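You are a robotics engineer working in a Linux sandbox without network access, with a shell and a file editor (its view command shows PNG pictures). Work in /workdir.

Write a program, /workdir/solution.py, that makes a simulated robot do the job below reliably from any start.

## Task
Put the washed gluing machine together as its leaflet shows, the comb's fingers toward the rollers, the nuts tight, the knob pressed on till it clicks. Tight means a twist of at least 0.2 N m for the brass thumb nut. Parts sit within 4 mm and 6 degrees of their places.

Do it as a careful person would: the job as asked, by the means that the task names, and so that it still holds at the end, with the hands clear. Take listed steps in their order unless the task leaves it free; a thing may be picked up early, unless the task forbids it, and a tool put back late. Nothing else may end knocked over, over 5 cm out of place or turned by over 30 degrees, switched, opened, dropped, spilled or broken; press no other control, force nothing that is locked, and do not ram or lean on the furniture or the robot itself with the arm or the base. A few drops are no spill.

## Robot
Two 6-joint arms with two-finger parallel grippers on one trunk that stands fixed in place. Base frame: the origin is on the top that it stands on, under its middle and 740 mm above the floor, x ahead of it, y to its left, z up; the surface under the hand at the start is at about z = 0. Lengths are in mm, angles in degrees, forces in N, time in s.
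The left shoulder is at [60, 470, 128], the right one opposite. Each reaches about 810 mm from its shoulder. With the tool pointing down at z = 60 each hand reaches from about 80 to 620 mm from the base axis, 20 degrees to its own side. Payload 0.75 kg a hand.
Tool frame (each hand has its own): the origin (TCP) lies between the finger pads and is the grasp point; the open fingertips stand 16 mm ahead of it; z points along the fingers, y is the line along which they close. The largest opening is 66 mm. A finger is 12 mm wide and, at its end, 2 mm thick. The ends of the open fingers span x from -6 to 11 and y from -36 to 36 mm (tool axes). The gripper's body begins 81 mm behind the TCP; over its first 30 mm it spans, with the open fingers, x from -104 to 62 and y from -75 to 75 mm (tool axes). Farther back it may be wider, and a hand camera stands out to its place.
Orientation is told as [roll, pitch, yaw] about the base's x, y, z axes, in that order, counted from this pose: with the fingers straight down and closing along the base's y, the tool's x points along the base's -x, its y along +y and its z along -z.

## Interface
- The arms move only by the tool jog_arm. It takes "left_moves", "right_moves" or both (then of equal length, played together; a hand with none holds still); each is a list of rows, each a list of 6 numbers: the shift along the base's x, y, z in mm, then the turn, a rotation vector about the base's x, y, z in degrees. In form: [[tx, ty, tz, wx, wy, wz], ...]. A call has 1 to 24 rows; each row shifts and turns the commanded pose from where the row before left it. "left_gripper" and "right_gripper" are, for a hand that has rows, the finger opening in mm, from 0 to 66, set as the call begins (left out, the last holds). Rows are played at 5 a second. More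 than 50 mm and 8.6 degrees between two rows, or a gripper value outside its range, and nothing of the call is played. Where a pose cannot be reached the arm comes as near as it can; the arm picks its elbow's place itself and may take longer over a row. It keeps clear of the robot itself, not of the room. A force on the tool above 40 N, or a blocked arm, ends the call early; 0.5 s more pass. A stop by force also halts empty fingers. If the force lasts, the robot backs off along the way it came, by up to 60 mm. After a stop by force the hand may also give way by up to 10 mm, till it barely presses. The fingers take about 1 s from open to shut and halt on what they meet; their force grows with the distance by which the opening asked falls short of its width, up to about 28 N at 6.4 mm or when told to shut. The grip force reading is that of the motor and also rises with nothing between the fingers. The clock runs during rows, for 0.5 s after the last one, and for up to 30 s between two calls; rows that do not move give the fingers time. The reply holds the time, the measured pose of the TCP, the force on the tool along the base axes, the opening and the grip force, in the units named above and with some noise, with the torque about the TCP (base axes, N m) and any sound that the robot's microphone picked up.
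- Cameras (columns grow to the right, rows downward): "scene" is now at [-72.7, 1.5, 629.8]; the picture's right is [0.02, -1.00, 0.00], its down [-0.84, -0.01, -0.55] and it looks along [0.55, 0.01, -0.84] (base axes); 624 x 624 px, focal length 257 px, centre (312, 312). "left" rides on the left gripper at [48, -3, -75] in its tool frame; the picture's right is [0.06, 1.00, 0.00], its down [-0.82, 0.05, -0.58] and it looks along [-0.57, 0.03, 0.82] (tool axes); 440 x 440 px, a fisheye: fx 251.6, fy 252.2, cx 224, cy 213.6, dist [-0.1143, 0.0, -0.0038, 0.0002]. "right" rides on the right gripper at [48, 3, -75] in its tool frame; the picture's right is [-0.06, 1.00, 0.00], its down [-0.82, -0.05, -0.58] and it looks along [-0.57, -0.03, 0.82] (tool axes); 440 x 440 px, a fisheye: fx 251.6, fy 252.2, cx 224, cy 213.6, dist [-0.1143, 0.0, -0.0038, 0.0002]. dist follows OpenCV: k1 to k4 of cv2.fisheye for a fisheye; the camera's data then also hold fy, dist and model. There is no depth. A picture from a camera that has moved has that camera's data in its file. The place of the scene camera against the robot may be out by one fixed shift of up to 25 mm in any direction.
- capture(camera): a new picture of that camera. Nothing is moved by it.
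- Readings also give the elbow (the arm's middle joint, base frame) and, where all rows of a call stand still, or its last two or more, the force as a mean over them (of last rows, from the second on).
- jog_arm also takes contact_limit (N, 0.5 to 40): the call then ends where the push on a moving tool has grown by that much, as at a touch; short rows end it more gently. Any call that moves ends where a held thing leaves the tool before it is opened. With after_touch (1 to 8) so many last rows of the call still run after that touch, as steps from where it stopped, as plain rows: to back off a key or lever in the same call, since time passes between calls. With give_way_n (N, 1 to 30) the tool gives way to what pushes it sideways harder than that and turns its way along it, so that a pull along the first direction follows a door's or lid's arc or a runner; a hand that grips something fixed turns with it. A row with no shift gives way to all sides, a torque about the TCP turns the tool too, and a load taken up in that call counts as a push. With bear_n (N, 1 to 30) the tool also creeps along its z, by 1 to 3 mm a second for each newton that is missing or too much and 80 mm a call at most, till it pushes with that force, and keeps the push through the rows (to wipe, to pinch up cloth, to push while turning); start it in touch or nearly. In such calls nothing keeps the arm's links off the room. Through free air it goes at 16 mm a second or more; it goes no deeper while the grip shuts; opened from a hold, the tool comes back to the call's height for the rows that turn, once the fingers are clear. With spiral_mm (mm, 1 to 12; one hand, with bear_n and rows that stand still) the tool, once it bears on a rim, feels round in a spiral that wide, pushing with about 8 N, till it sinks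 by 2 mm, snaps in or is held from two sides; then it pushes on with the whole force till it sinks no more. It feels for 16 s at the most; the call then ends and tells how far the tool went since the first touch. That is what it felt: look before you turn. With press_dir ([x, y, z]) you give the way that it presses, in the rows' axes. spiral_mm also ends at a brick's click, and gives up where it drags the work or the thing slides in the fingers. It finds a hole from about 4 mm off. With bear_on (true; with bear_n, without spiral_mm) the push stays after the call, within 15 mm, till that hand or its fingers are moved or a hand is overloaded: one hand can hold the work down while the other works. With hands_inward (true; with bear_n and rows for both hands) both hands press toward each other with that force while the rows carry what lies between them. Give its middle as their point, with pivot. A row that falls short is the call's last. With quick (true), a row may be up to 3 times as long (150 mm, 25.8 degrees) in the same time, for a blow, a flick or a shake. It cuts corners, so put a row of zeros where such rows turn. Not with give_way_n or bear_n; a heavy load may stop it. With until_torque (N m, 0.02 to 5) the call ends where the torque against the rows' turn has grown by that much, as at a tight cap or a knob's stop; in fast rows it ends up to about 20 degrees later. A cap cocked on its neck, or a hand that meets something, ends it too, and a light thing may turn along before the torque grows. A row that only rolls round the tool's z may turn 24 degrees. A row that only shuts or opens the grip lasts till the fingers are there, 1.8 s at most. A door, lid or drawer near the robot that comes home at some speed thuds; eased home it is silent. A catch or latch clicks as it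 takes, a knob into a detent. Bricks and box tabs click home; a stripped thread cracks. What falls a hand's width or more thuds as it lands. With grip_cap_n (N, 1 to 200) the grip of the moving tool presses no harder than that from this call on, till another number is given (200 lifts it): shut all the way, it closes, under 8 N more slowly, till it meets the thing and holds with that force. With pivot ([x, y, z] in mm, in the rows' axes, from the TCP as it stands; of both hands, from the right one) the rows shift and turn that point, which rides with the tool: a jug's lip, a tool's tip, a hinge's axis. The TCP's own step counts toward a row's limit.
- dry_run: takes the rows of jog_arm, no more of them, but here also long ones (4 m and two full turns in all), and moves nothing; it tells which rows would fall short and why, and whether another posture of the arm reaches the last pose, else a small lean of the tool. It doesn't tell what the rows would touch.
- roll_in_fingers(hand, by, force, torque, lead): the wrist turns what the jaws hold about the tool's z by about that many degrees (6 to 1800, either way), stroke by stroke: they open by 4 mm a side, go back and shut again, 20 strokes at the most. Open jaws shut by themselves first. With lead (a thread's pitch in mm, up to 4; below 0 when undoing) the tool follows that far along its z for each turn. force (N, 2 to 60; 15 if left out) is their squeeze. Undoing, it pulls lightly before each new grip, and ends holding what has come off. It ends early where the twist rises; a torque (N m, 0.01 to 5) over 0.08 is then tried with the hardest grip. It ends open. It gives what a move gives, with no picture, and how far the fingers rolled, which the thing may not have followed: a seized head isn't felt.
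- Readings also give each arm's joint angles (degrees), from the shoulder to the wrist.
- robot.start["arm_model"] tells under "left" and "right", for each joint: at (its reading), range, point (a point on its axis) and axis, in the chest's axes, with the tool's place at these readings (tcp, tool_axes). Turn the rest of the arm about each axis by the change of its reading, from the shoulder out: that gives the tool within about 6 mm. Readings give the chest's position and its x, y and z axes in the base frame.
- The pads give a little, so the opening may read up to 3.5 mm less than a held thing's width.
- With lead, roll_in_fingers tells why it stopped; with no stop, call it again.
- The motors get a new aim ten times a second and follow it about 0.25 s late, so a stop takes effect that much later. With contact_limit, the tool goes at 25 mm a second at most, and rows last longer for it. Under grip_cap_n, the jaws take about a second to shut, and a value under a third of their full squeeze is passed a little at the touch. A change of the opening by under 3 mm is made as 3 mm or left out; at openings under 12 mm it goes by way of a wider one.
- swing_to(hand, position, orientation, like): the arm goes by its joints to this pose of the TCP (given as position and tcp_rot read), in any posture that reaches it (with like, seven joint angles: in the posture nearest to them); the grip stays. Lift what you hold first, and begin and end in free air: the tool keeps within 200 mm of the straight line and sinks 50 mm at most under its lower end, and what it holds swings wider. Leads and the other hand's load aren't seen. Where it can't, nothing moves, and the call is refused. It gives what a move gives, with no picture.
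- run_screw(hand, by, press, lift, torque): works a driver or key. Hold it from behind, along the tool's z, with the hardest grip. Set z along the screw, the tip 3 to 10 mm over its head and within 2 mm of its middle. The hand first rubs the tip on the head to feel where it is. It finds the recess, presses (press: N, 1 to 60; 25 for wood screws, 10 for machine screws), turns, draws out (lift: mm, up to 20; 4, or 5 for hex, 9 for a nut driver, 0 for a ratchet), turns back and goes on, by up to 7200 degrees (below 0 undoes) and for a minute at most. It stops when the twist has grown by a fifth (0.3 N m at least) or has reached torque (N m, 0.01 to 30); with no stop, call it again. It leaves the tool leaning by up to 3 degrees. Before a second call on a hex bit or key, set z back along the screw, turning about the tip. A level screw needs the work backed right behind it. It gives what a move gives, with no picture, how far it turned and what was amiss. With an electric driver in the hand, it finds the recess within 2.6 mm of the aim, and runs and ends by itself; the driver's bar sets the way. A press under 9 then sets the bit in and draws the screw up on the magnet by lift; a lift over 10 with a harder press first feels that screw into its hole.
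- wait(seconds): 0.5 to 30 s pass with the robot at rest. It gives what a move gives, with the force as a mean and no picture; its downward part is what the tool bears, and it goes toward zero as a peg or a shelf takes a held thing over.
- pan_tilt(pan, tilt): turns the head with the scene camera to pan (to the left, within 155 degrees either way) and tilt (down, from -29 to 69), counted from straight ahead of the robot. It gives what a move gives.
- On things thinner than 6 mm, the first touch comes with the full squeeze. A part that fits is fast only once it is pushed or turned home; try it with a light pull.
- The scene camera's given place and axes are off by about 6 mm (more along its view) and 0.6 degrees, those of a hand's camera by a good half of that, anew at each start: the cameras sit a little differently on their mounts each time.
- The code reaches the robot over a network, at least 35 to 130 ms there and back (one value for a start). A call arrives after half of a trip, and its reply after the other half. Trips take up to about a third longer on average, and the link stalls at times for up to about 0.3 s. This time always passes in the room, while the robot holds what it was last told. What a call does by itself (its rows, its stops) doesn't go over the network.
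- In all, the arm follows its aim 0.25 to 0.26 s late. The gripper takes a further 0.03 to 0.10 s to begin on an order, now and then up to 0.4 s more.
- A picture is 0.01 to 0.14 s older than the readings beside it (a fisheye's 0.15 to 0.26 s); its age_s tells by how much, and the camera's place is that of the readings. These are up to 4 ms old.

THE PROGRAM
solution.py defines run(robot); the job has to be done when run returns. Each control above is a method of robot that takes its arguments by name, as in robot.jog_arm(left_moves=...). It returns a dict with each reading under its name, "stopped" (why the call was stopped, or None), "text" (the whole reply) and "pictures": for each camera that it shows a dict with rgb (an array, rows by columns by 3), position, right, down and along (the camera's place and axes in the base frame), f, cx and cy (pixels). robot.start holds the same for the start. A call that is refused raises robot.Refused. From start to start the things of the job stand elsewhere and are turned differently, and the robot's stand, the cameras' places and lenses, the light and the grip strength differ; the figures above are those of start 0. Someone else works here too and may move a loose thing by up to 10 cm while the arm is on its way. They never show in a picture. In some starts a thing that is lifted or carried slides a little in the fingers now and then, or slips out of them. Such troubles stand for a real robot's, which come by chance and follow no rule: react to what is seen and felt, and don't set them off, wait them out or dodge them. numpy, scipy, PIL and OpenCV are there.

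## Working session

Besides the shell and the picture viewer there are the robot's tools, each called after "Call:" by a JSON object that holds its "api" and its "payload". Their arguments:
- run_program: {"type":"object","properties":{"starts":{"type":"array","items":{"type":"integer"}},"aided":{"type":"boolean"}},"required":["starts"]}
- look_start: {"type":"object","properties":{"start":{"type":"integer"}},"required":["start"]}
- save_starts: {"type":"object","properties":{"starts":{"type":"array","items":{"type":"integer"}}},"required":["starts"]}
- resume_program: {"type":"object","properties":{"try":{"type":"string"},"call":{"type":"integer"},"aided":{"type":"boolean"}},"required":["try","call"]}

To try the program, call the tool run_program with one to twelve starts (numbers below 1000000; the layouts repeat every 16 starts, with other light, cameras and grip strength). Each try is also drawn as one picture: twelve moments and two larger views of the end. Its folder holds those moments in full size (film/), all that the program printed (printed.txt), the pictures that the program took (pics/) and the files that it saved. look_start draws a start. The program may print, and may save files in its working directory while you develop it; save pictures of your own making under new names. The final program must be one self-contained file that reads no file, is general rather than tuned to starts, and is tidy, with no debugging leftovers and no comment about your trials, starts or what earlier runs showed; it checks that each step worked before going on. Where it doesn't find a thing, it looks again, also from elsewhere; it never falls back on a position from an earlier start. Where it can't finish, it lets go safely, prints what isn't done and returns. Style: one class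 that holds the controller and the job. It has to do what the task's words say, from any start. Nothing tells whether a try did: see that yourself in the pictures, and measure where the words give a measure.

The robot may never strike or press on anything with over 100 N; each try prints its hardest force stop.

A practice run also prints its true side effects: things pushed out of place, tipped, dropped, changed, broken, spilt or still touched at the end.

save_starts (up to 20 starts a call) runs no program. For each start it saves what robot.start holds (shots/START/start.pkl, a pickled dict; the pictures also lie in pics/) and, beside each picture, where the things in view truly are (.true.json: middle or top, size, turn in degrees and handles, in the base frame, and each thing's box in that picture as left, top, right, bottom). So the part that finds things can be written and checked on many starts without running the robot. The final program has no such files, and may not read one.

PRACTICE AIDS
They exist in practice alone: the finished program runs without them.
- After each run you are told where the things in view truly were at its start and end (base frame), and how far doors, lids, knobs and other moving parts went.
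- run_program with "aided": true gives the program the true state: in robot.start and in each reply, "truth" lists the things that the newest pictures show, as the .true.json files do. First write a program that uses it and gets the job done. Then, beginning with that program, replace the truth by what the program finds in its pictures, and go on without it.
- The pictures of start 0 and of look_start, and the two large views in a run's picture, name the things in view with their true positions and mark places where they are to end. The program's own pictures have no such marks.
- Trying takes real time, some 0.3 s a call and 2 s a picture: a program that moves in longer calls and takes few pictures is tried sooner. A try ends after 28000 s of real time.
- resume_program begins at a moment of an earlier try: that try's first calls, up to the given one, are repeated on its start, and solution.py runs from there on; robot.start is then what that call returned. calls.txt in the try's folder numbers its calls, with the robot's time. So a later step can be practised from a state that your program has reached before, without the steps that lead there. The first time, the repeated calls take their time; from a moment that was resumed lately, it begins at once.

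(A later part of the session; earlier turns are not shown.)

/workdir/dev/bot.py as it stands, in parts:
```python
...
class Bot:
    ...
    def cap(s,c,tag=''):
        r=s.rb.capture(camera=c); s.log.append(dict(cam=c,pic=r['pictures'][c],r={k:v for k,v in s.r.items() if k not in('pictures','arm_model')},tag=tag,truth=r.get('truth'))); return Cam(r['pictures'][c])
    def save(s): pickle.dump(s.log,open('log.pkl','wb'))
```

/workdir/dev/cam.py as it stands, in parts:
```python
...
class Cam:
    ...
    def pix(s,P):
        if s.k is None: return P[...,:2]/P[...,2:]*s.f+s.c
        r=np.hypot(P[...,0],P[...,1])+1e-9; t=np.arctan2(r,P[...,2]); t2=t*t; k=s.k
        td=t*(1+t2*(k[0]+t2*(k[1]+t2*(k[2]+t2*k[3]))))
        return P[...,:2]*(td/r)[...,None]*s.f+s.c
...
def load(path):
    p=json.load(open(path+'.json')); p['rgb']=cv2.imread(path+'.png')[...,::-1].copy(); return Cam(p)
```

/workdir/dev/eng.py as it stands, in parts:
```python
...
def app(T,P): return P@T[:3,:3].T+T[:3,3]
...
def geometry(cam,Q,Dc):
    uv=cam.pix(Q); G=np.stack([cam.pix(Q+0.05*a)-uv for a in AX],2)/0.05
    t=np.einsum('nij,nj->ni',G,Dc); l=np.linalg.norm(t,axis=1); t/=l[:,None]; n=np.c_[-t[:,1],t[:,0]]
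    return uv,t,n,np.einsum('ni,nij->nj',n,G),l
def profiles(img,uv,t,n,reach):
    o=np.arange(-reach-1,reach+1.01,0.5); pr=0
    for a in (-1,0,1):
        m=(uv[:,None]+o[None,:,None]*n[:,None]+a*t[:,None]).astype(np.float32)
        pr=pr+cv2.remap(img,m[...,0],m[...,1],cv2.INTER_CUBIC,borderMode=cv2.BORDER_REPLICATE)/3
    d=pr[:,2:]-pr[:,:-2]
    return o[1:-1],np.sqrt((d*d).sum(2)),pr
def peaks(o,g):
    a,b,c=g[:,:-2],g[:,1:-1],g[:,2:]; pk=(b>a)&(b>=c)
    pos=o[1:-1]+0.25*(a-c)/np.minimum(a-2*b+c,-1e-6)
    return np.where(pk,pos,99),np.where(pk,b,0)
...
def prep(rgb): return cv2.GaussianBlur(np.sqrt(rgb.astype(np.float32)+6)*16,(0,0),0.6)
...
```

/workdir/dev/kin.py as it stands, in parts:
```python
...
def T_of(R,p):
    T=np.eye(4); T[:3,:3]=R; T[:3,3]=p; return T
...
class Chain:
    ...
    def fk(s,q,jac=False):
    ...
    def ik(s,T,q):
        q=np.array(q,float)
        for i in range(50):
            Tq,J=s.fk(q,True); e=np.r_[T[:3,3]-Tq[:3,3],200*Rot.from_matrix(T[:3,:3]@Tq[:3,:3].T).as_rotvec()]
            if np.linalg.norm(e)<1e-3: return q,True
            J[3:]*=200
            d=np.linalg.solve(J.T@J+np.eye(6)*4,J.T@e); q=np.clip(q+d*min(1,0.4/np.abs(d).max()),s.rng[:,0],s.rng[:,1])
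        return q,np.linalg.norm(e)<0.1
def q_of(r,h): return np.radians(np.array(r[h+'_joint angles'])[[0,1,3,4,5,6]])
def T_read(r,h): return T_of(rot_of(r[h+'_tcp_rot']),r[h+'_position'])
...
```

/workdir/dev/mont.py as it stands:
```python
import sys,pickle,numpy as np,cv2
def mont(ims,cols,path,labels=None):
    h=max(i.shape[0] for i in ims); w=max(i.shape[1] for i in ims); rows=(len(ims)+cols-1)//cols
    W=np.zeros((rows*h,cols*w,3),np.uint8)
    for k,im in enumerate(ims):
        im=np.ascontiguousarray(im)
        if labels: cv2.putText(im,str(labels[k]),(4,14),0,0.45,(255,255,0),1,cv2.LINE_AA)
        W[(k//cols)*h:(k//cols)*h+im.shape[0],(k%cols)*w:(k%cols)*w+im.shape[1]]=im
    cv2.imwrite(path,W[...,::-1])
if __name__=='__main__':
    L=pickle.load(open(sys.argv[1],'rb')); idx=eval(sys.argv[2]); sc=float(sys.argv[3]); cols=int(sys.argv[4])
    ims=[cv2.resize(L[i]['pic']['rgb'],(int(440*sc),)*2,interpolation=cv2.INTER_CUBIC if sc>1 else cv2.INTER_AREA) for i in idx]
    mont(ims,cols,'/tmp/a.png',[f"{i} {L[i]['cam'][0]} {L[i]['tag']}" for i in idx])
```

Call:
{"api": "run_program", "payload": {"starts": [0,4]}}

```text
start 0: the program ran to its end; ended at 65 s after 48 calls; force stops 0; side effects: none; picture: runs/008_start0/film.png
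truly, at the start (base frame, mm): glue pan middle [482.0, -75.0, 14.0], turned 92.0 degrees; bronze half bearing middle [157.0, 75.0, 8.0], turned 44.0 degrees; white spacer block middle [400.0, -383.0, 21.0], turned -49.0 degrees; bronze half bearing middle [230.0, -333.0, 8.0], turned -56.0 degrees; black cap bar middle [218.0, -255.0, 6.0], turned -24.0 degrees; bronze half bearing middle [410.0, -177.0, 8.0], turned -88.0 degrees; white spacer block middle [217.0, -165.0, 21.0], turned 94.0 degrees; bronze half bearing middle [305.0, -315.0, 8.0], turned -69.0 degrees; black cap bar middle [406.0, -481.0, 6.0], turned 100.0 degrees; brass glue roller middle [231.0, 277.0, 38.0], turned -177.0 degrees; rubber feed roller middle [300.0, 289.0, 28.0], turned -177.0 degrees; steel metering roller middle [360.0, 293.0, 27.0], turned -177.0 degrees; pick-off comb middle [468.0, 248.0, 22.0], turned 113.0 degrees; brass thumb nut middle [271.0, -396.0, 7.0], turned 132.0 degrees; brass thumb nut middle [392.0, 48.0, 7.0], turned 55.0 degrees; brass thumb nut middle [155.0, -25.0, 7.0], turned -167.0 degrees
truly, at the end (base frame, mm): glue pan middle [482.0, -75.0, 14.0], turned 92.0 degrees; bronze half bearing middle [157.0, 75.0, 8.0], turned 44.0 degrees; white spacer block middle [400.0, -383.0, 21.0], turned -49.0 degrees; bronze half bearing middle [230.0, -333.0, 8.0], turned -56.0 degrees; black cap bar middle [218.0, -255.0, 6.0], turned -24.0 degrees; bronze half bearing middle [410.0, -177.0, 8.0], turned -88.0 degrees; white spacer block middle [217.0, -165.0, 21.0], turned 94.0 degrees; bronze half bearing middle [305.0, -315.0, 8.0], turned -69.0 degrees; black cap bar middle [406.0, -481.0, 6.0], turned 100.0 degrees; brass glue roller middle [231.0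, 277.0, 38.0], turned -177.0 degrees; rubber feed roller middle [300.0, 289.0, 28.0], turned -177.0 degrees; steel metering roller middle [360.0, 293.0, 27.0], turned -177.0 degrees; pick-off comb middle [468.0, 248.0, 22.0], turned 113.0 degrees; brass thumb nut middle [271.0, -396.0, 7.0], turned 132.0 degrees; brass thumb nut middle [392.0, 48.0, 7.0], turned 55.0 degrees; brass thumb nut middle [155.0, -25.0, 7.0], turned -167.0 degrees

start 4: the program ran to its end; ended at 66 s after 48 calls; force stops 0; side effects: none; picture: runs/008_start4/film.png
truly, at the start (base frame, mm): glue pan middle [451.0, -44.0, 14.0], turned 95.0 degrees; bronze half bearing middle [167.0, -90.0, 8.0], turned -143.0 degrees; white spacer block middle [312.0, -285.0, 21.0], turned 158.0 degrees; bronze half bearing middle [119.0, -324.0, 8.0], turned -130.0 degrees; black cap bar middle [445.0, -175.0, 6.0], turned -67.0 degrees; bronze half bearing middle [164.0, -226.0, 8.0], turned -60.0 degrees; white spacer block middle [254.0, -517.0, 21.0], turned -1.0 degrees; bronze half bearing middle [278.0, -350.0, 8.0], turned -125.0 degrees; black cap bar middle [476.0, -349.0, 6.0], turned 105.0 degrees; brass glue roller middle [159.0, 262.0, 38.0], turned 178.0 degrees; rubber feed roller middle [228.0, 267.0, 28.0], turned 178.0 degrees; steel metering roller middle [288.0, 264.0, 27.0], turned 178.0 degrees; pick-off comb middle [498.0, 275.0, 11.0], turned 89.0 degrees; brass thumb nut middle [378.0, -384.0, 7.0], turned -1.0 degrees; brass thumb nut middle [208.0, -543.0, 7.0], turned -2.0 degrees; brass thumb nut middle [333.0, -384.0, 7.0], turned -77.0 degrees
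truly, at the end (base frame, mm): glue pan middle [451.0, -44.0, 14.0], turned 95.0 degrees; bronze half bearing middle [167.0, -90.0, 8.0], turned -143.0 degrees; white spacer block middle [312.0, -285.0, 21.0], turned 158.0 degrees; bronze half bearing middle [119.0, -324.0, 8.0], turned -130.0 degrees; black cap bar middle [445.0, -175.0, 6.0], turned -67.0 degrees; bronze half bearing middle [164.0, -226.0, 8.0], turned -60.0 degrees; white spacer block middle [254.0, -517.0, 21.0], turned -1.0 degrees; bronze half bearing middle [278.0, -350.0, 8.0], turned -125.0 degrees; black cap bar middle [476.0, -349.0, 6.0], turned 105.0 degrees; brass glue roller middle [159.0, 262.0, 38.0], turned 178.0 degrees; rubber feed roller middle [228.0, 267.0, 28.0], turned 178.0 degrees; steel metering roller middle [288.0, 264.0, 27.0], turned 178.0 degrees; pick-off comb middle [498.0, 275.0, 11.0], turned 89.0 degrees; brass thumb nut middle [378.0, -384.0, 7.0], turned -1.0 degrees; brass thumb nut middle [208.0, -543.0, 7.0], turned -2.0 degrees; brass thumb nut middle [333.0, -384.0, 7.0], turned -77.0 degrees
```

```bash
cd /workdir/dev; cat ../runs/008_start4/printed.txt; python - <<'E'
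import pickle,cv2,numpy as np
from mont import mont
L=pickle.load(open('../runs/008_start4/log.pkl','rb'))
g=lambda im:(255*(im/255.)**0.55).astype(np.uint8)
idx=[0,2,4,6]+list(range(14,len(L)))
mont([g(L[i]['pic']['rgb']) for i in idx],4,'/tmp/a.png',[L[i]['tag'] for i in idx])
print([l['r']['right_finger_gap'] for l in L[:7]])
E
```

```text
[66.0, 54.1, 41.9, 30.0, 20.1, 9.9, 0.0]
```

View /tmp/a.png

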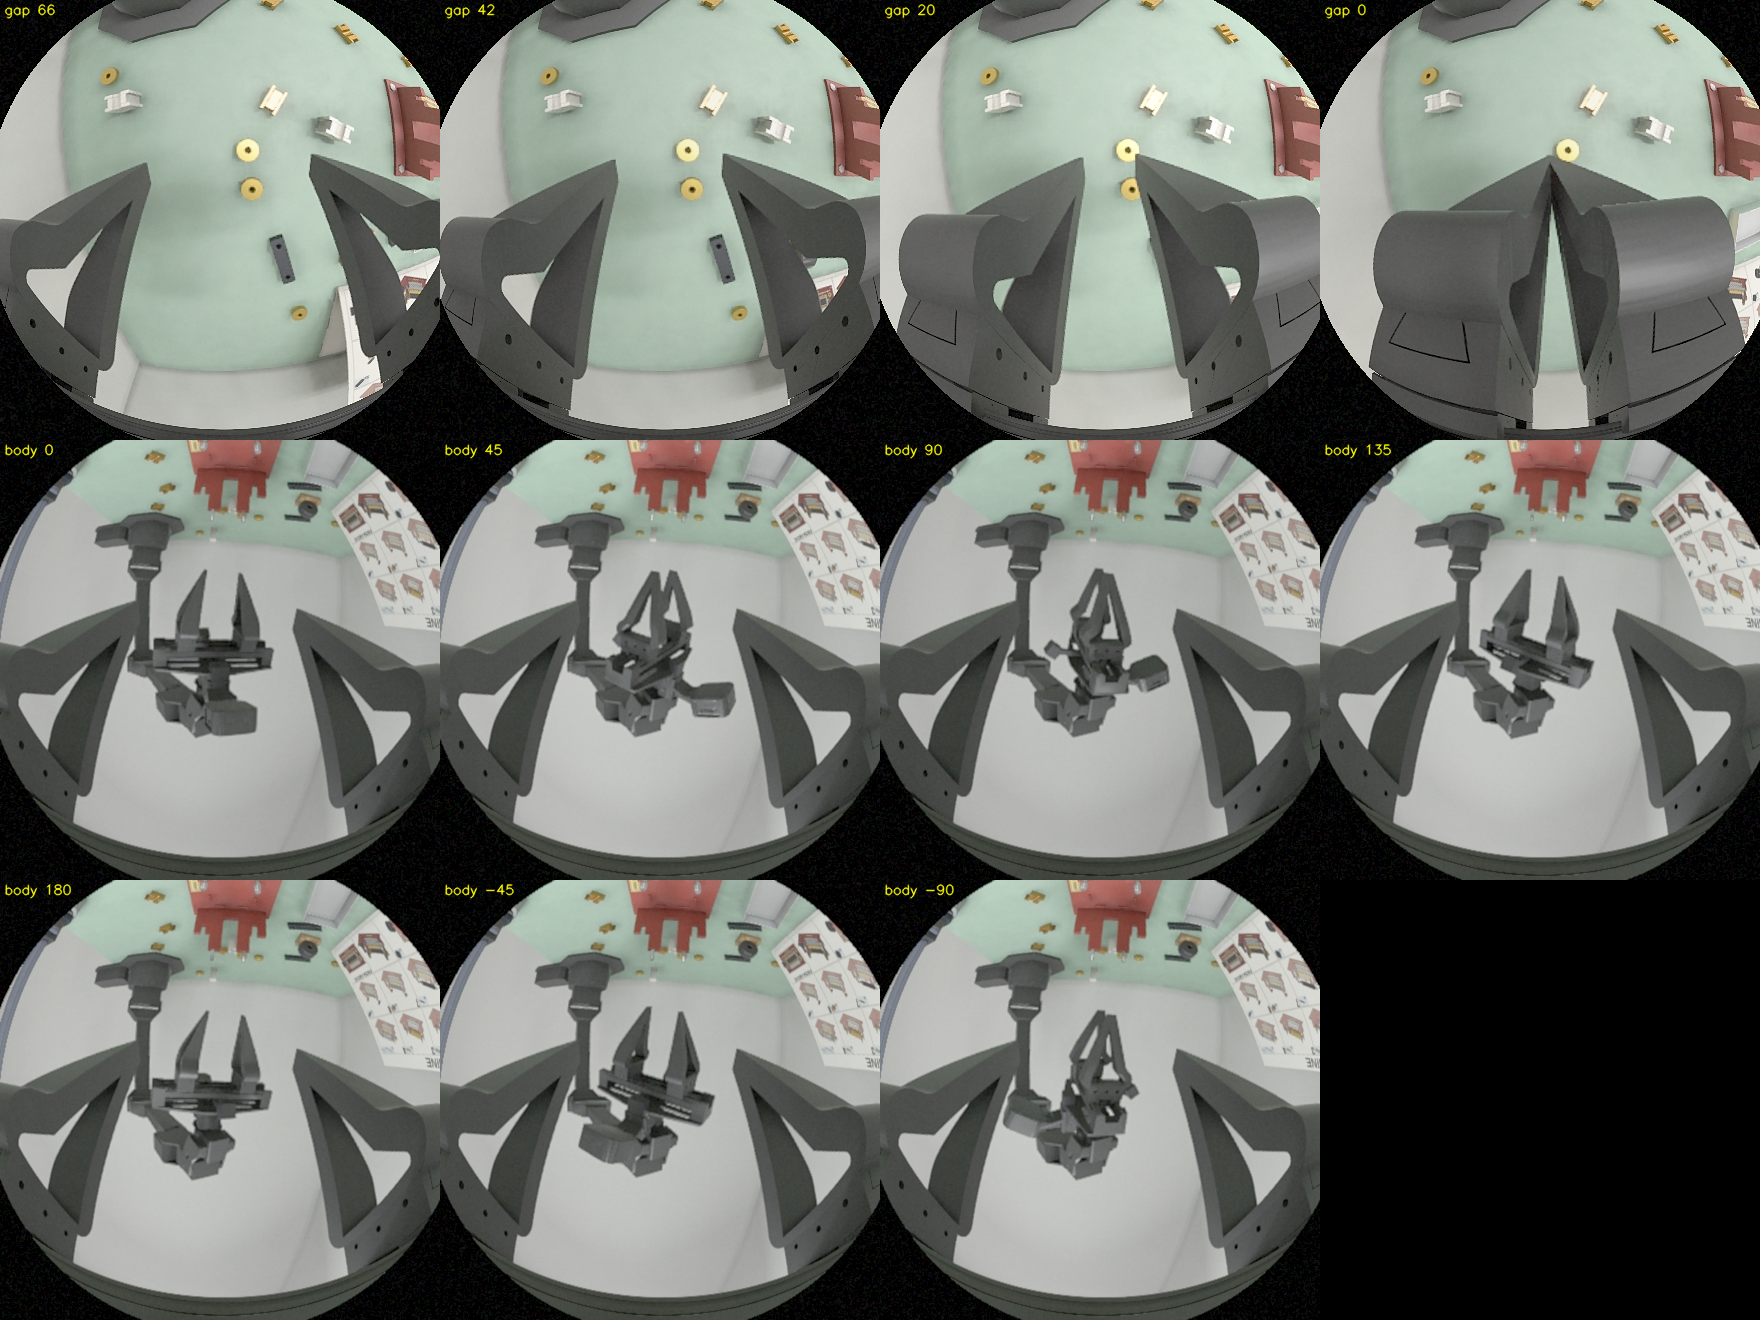

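```bash
cd /workdir/dev; python - <<'E'
import pickle,cv2,numpy as np
from mont import mont
L=pickle.load(open('../runs/008_start4/log.pkl','rb'))
L0=pickle.load(open('../runs/008_start0/log.pkl','rb'))
g=lambda im:(255*(im/255.)**0.45).astype(np.uint8)
def grid(im,x0,y0,sc):
    im=cv2.resize(im,None,fx=sc,fy=sc,interpolation=cv2.INTER_CUBIC)
    for x in range((x0+19)//20*20,x0+im.shape[1]//sc,20):
        for y in range((y0+19)//20*20,y0+im.shape[0]//sc,20):
            cv2.circle(im,(int((x-x0+.5)*sc),int((y-y0+.5)*sc)),1,(255,0,0),-1)
        cv2.putText(im,str(x),(int((x-x0)*sc)-10,10),0,.35,(255,0,0))
    for y in range((y0+19)//20*20,y0+im.shape[0]//sc,20): cv2.putText(im,str(y),(0,int((y-y0)*sc)+4),0,.35,(255,0,0))
    return im
mont([grid(g(L[i]['pic']['rgb'])[140:400,10:440],10,140,4) for i in (1,)],1,'/tmp/a.png')
mont([cv2.resize(g(L0[i]['pic']['rgb'])[110:310,130:310],None,fx=3,fy=3,interpolation=cv2.INTER_CUBIC) for i in (14,16,20)],3,'/tmp/b.png')
E
```

```text
(no output)
```

View /tmp/a.png

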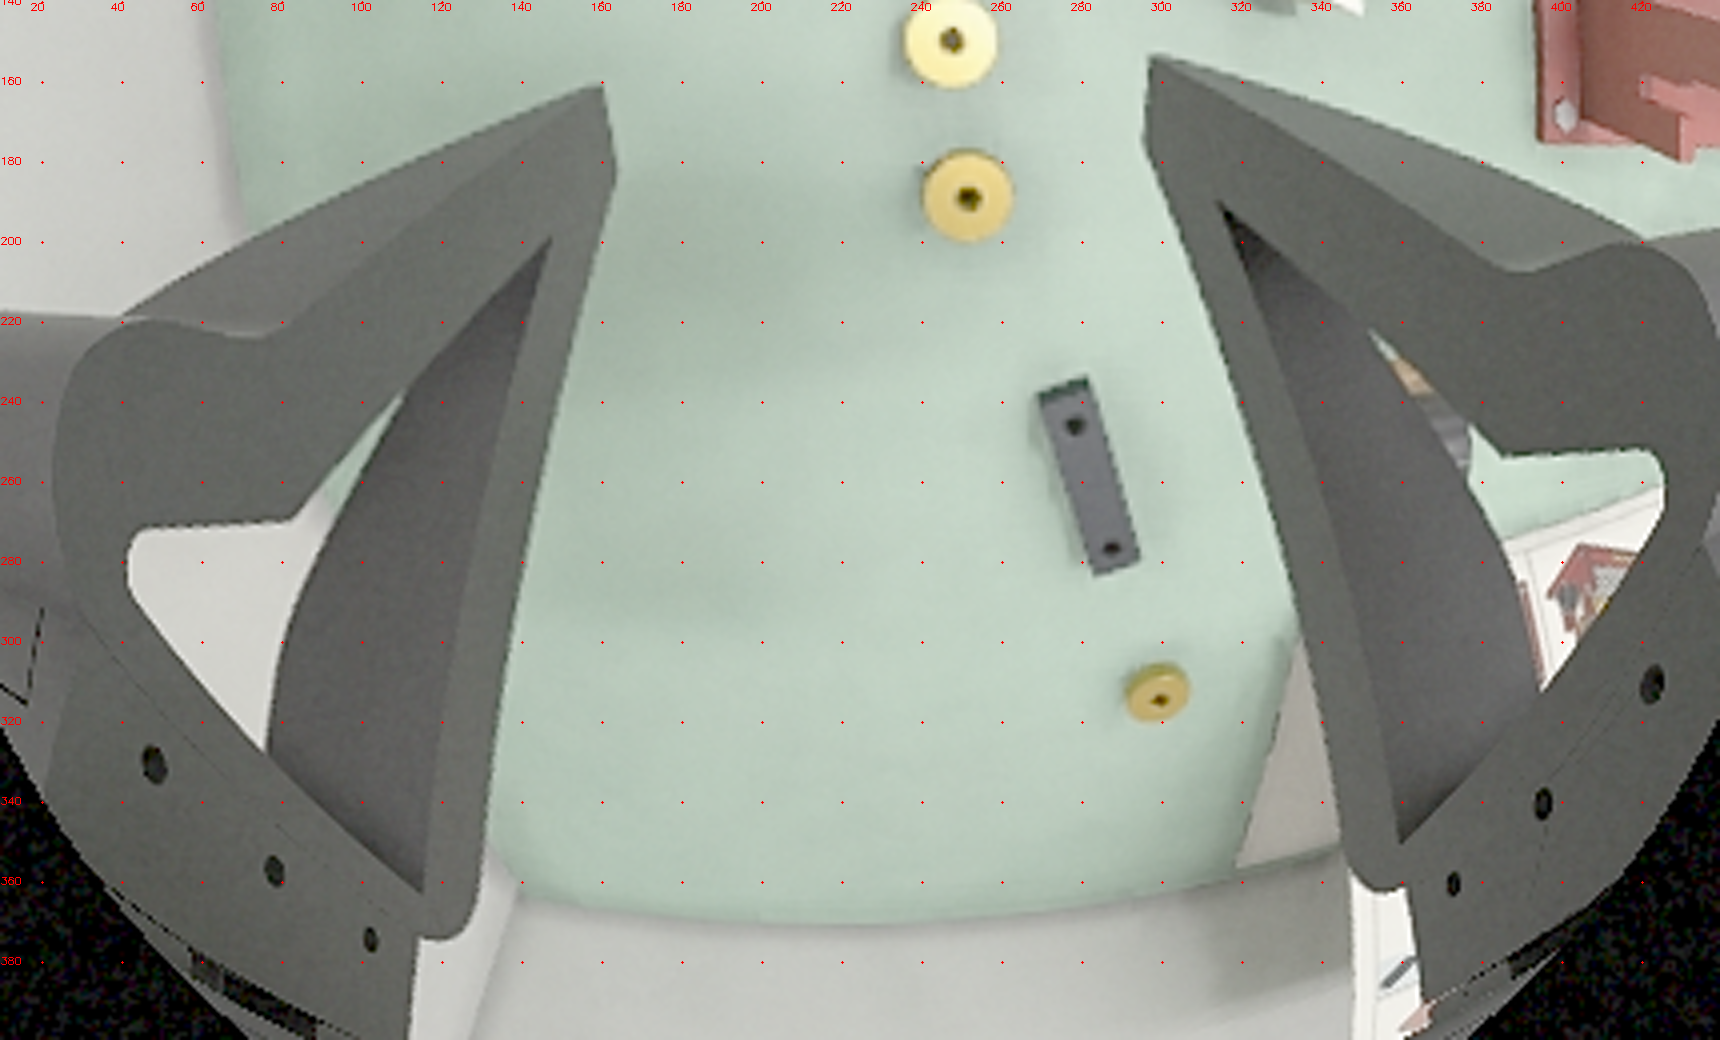

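View /tmp/b.png

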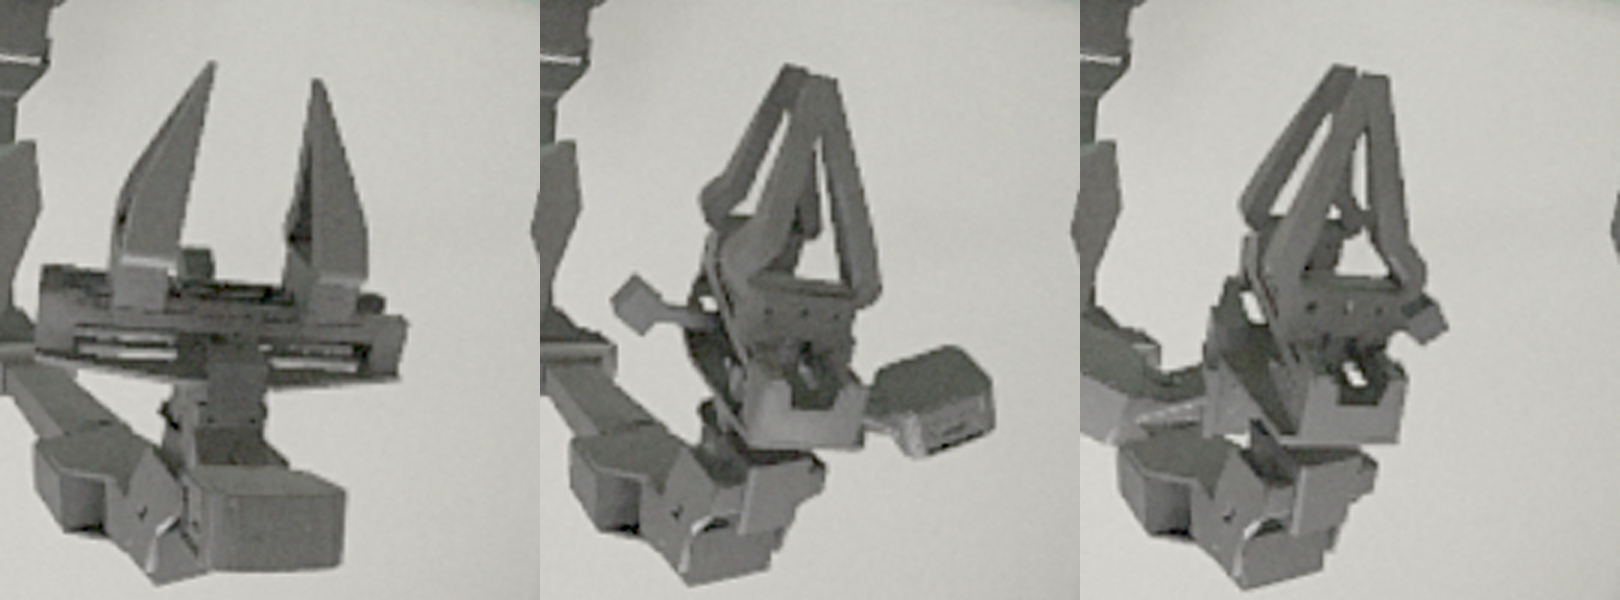

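```bash
cd /workdir/dev; cat > fit_finger.py <<'E'
import pickle
from eng import *
from mont import mont
from scipy.optimize import least_squares
np.set_printoptions(precision=2,suppress=True,linewidth=170,floatmode='fixed')
V=[]
for s in (4,0):
    for l in pickle.load(open(f'../runs/008_start{s}/log.pkl','rb'))[:14]:
        h=l['cam']; c=Cam(l['pic']); g=l['r'][h+'_finger_gap']
        if g>15: V.append(dict(c=c,g=g,M=inv(T_read(l['r'],h))@c.T,key=(s,h)))
for s in range(16):
    st=pickle.load(open(f'../shots/{s}/start.pkl','rb'))
    for h in ('left','right'):
        c=Cam(st['pictures'][h]); V.append(dict(c=c,g=st[h+'_finger_gap'],M=inv(T_read(st,h))@c.T,key=(s,h)))
keys=sorted({v['key'] for v in V})
for v in V: v['img']=prep(v['c'].rgb)
for k in keys:
    Ms=np.array([v['M'] for v in V if v['key']==k]); M=T_of(Rot.from_matrix(Ms[:,:3,:3]).mean().as_matrix(),Ms[:,:3,3].mean(0))
    for v in V:
        if v['key']==k: v['M']=M
# A(x,y,z) B(x,y,z) C(x,y,z) D(x,y | z=-50) E(x,y | z=-40)
p0=np.array([6,0,16,-6,0,16,6,2,16,-22,2,24,18.])
def segs(p):
    A,B,C=p[0:3],p[3:6],p[6:9]; D=np.r_[p[9:11],-50]; E=np.r_[p[11:13],-40]
    out=[]
    for a,b,t in ((A,B,np.linspace(.15,.85,8)),(B,D,np.linspace(.05,.85,30)),(C,E,np.linspace(.04,.8,30))):
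        out.append((a+np.outer(t,b-a),np.tile((b-a)/np.linalg.norm(b-a),(len(t),1))))
    return np.vstack([o[0] for o in out]),np.vstack([o[1] for o in out])
def pts(p,v,d):
    P,D=segs(p); P=np.vstack([(P+[0,v['g']/2,0])*[1,s,1] for s in (1,-1)]); D=np.vstack([D*[1,s,1] for s in (1,-1)])
    X=inv(T_of(rv(d[3:]/57.3)@v['M'][:3,:3],v['M'][:3,3]+d[:3])); return app(X,P),D@X[:3,:3].T
x=np.r_[p0,np.zeros(6*len(keys))]
for it,R in enumerate((25,18,12,8,5,3,2,2)):
    for v in V:
        k=13+6*keys.index(v['key']); Q,D=pts(x[:13],v,x[k:k+6]); uv,t,n,g,l=geometry(v['c'],Q,D)
        sg=np.r_[[1]*38,[-1]*30,[-1]*38,[1]*30]; n=n*sg[:,None]
        o,G,pr=profiles(v['img'],uv,t,n,R); gr=pr[...,1]; d=(gr[:,2:]-gr[:,:-2])
        if it==0 and v is V[0]: flip=np.sign(np.mean(d.sum(1))); 
        pos,st=peaks(o,np.maximum(d*flip,0)); j=st.argmax(1); i=np.arange(len(j)); v['w']=(st[i,j]>8)*1.0; v['uv']=uv+n*(pos[i,j]*v['w'])[:,None]; v['n']=n; v['k']=k
    def res(x):
        return np.concatenate([((v['c'].pix(pts(x[:13],v,x[v['k']:v['k']+6])[0])-v['uv'])*v['n']).sum(1)*v['w'] for v in V]+[(x[13:].reshape(-1,6)/[1.5,1.5,1.5,.15,.15,.15]).ravel(),[(x[2]-x[5])*10,(x[2]-x[8])*10,(x[0]-x[6])*10,(x[1]-x[4])*10]])
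    from scipy.sparse import lil_matrix
    S=lil_matrix((136*len(V)+6*len(keys)+4,len(x)))
    for i,v in enumerate(V): S[136*i:136*i+136,:13]=1; S[136*i:136*i+136,v['k']:v['k']+6]=1
    for i in range(6*len(keys)): S[136*len(V)+i,13+i]=1
    S[-4:,:13]=1
    s=least_squares(res,x,loss='soft_l1',f_scale=max(R/6,.4),jac_sparsity=S,max_nfev=25,x_scale='jac'); x=s.x; print(R,np.median(np.abs(s.fun)),x[:13])
d=x[13:].reshape(-1,6); print(d.mean(0),d.std(0))
for k,r in zip(keys,d): print(k,r)
ims=[]
for v in (V[0],V[4],V[9],V[26]):
    im=cv2.resize(v['c'].rgb,None,fx=2,fy=2)
    for u in v['c'].pix(pts(x[:13],v,x[v['k']:v['k']+6])[0]): cv2.circle(im,tuple((u*2+.5).round().astype(int)),1,(255,0,0),-1)
    ims.append(im[260:760])
mont(ims,2,'/tmp/a.png')
E
time python fit_finger.py
```

```text
25 0.24721663305817432 [  9.00  -0.82  14.22  -2.77   0.52  13.87   8.99   1.36  14.18 -24.51   6.20  20.38  25.72]
18 0.14115085112195566 [  8.54  -0.13  15.48  -0.88  -0.19  15.50   8.53   1.65  15.48 -25.66   6.89  19.17  27.77]
12 0.1167659603601795 [  8.54  -0.04  15.38  -1.08  -0.07  15.37   8.54   2.05  15.38 -25.31   6.76  19.49  26.69]
8 0.10329124170176066 [  8.59  -0.03  15.31  -1.02  -0.06  15.31   8.59   2.11  15.31 -25.01   6.66  19.57  26.54]
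5 0.09684336160042473 [  8.64  -0.01  15.28  -0.97  -0.04  15.28   8.64   2.15  15.28 -24.84   6.61  19.64  26.33]
3 0.09126384778899968 [  8.66  -0.01  15.24  -0.96  -0.04  15.24   8.66   2.10  15.24 -24.82   6.61  19.62  26.35]
2 0.08878674907988221 [  8.67  -0.01  15.22  -0.96  -0.04  15.22   8.67   2.07  15.22 -24.81   6.60  19.61  26.33]
2 0.08886229586928054 [  8.67  -0.01  15.21  -0.96  -0.04  15.20   8.67   2.09  15.21 -24.80   6.60  19.61  26.31]
[ 0.52 -0.28 -0.59 -0.05  0.00  0.03] [3.31 1.74 3.86 0.19 0.13 0.24]
(0, 'left') [-3.72  0.31  4.73  0.15 -0.12  0.48]
(0, 'right') [-0.75 -2.44  2.40  0.20  0.17  0.13]
(1, 'left') [ 8.20  2.18 -5.53 -0.18 -0.02 -0.07]
(1, 'right') [ 5.27 -0.85 -8.49 -0.08  0.21  0.39]
(2, 'left') [ 0.47 -2.92 -0.57 -0.35 -0.28  0.11]
(2, 'right') [-1.38 -0.23 -1.64 -0.01 -0.09  0.33]
(3, 'left') [-1.87 -1.71  2.96  0.10 -0.03 -0.26]
(3, 'right') [-1.83  1.53 -2.52 -0.42  0.05  0.19]
(4, 'left') [ 0.14  3.00 -1.68 -0.38  0.41 -0.33]
(4, 'right') [-2.27 -3.21 -0.06 -0.08 -0.09  0.07]
(5, 'left') [-3.55  0.33  0.39 -0.06  0.04 -0.12]
(5, 'right') [ 6.03  0.58 -5.27  0.02  0.04 -0.02]
(6, 'left') [ 0.23  1.05  1.76  0.21 -0.00 -0.60]
(6, 'right') [ 7.01  3.40 -9.44  0.03  0.05  0.03]
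(7, 'left') [ 3.50 -0.55  3.38 -0.30  0.11  0.03]
(7, 'right') [ 0.02  1.18 -1.51 -0.03  0.20  0.21]
(8, 'left') [ 0.82  0.17  0.39 -0.10 -0.05 -0.04]
(8, 'right') [ 5.06 -0.73 -8.10  0.08  0.00  0.03]
(9, 'left') [ 1.05 -0.38  1.14 -0.12  0.02  0.02]
(9, 'right') [-4.55 -0.73  4.12 -0.09 -0.01  0.17]
(10, 'left') [ 4.63 -1.70 -5.64 -0.02 -0.11 -0.52]
(10, 'right') [ 2.07 -2.68 -3.58  0.13  0.03  0.11]
(11, 'left') [-2.89 -1.28  2.47 -0.06 -0.01  0.03]
(11, 'right') [-2.15  1.15  3.01  0.04 -0.01  0.37]
(12, 'left') [ 2.99 -0.86 -0.63 -0.12  0.07 -0.02]
(12, 'right') [ 0.63 -3.65  4.88 -0.02 -0.00  0.09]
(13, 'left') [-2.64  1.42  1.72 -0.58  0.02 -0.05]
(13, 'right') [ 2.40 -0.74 -2.52  0.10 -0.29 -0.02]
(14, 'left') [-0.79  1.69  4.70 -0.06 -0.03 -0.05]
(14, 'right') [-3.39 -0.25  0.42  0.29 -0.17  0.39]
(15, 'left') [-1.90 -2.40  1.29 -0.06  0.08 -0.21]
(15, 'right') [-0.23  0.47 -1.37  0.00 -0.12  0.16]
real	0m22.485s
user	0m22.420s
sys	0m0.188s
```

```bash
cd /workdir/dev
python - <<'E'
import pickle
from kin import *
np.set_printoptions(precision=2,suppress=True,linewidth=190,floatmode='fixed')
for s in (4,13):
    st=pickle.load(open(f'../shots/{s}/start.pkl','rb'))
    L=pickle.load(open(f'../runs/003_start{s}/log.pkl','rb'))
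    for h in ('right','left'):
        ch=Chain(st['arm_model'][h],np.array([0,0,128.])); E=[];Tq=[]
        for l in L[:66]:
            q=ch.ik(T_read(l['r'],h),q_of(l['r'],h))[0]; _,J=ch.fk(q,True)
            tau=J[:3].T@l['r'][h+'_contact_force']/1000+J[3:].T@l['r'][h+'_moment']; E.append(l['qc'][h]-q); Tq.append(tau)
        E=np.array(E);Tq=np.array(Tq)
        print(s,h,'kp',np.array([-np.polyfit(E[:,j],Tq[:,j],1)[0] for j in range(6)]),'corr',np.array([np.corrcoef(E[:,j],Tq[:,j])[0,1] for j in range(6)]),'range',np.ptp(Tq,axis=0)/2,'mean',Tq.mean(0))
E
python fit_kin.py | head -16
```

```text
4 right kp [27.81 29.56 88.09 15.12 69.15  7.03] corr [-0.28 -0.40 -0.60 -0.27 -0.44 -0.48] range [0.48 1.03 1.67 0.26 1.01 0.09] mean [-0.06  0.11  0.44 -0.05  0.29 -0.02]
4 left kp [ 47.37  17.86  81.30   8.56 103.71   7.72] corr [-0.33 -0.32 -0.30 -0.20 -0.51 -0.58] range [0.50 0.82 1.99 0.26 1.32 0.10] mean [-0.03 -0.05 -0.09 -0.02 -0.05 -0.01]
13 right kp [47.17 24.53 92.08  3.93 60.25  5.57] corr [-0.40 -0.36 -0.50 -0.05 -0.46 -0.50] range [0.59 1.00 1.49 0.28 0.93 0.09] mean [-0.06  0.10  0.42 -0.03  0.29 -0.01]
13 left kp [ 20.47  -1.07 119.51   5.94  65.87   6.49] corr [-0.24  0.02 -0.56 -0.10 -0.40 -0.41] range [0.57 1.07 2.14 0.34 1.36 0.10] mean [-0.04 -0.04 -0.08 -0.02 -0.04 -0.01]
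[  0.06  -0.82  -0.57  47.69   1.00   0.05   0.03  -3.46   0.00  -0.58   0.82 -74.72] [0.11 0.11 0.11]
[ -0.06  -0.82  -0.57  47.02   1.00  -0.05  -0.04   3.22   0.00  -0.57   0.82 -74.29] [0.15 0.17 0.18]
[298.77 -51.67  -0.16] 1.0476
[[ 0.13  0.17 -0.14 -0.94  0.85  2.88]
 [-2.99  1.20  2.67 -0.17  0.22  0.27]
 [-0.00 -0.00  0.00 -0.00  0.00  0.00]
 [-0.08  0.19  0.01  0.76  0.13 -1.47]
 [ 3.32  1.32 -1.63  0.23  0.27  0.16]
 [ 0.00  0.00  0.00  0.00  0.00  0.00]]
rms [0.49 0.36 0.62 0.13 0.13 0.08]
[299.26 -51.50  -0.17] 1.0474
[[ 0.09  0.42  0.24 -0.93  0.93  2.85]
 [-2.99  1.16  2.93 -0.20  0.22  0.27]
 [ 0.00 -0.03 -0.17  0.21  0.66 -0.03]
 [-0.14  0.36  1.07  0.76  0.09 -1.53]
 [ 3.35  1.39 -1.79  0.25  0.27  0.16]
```

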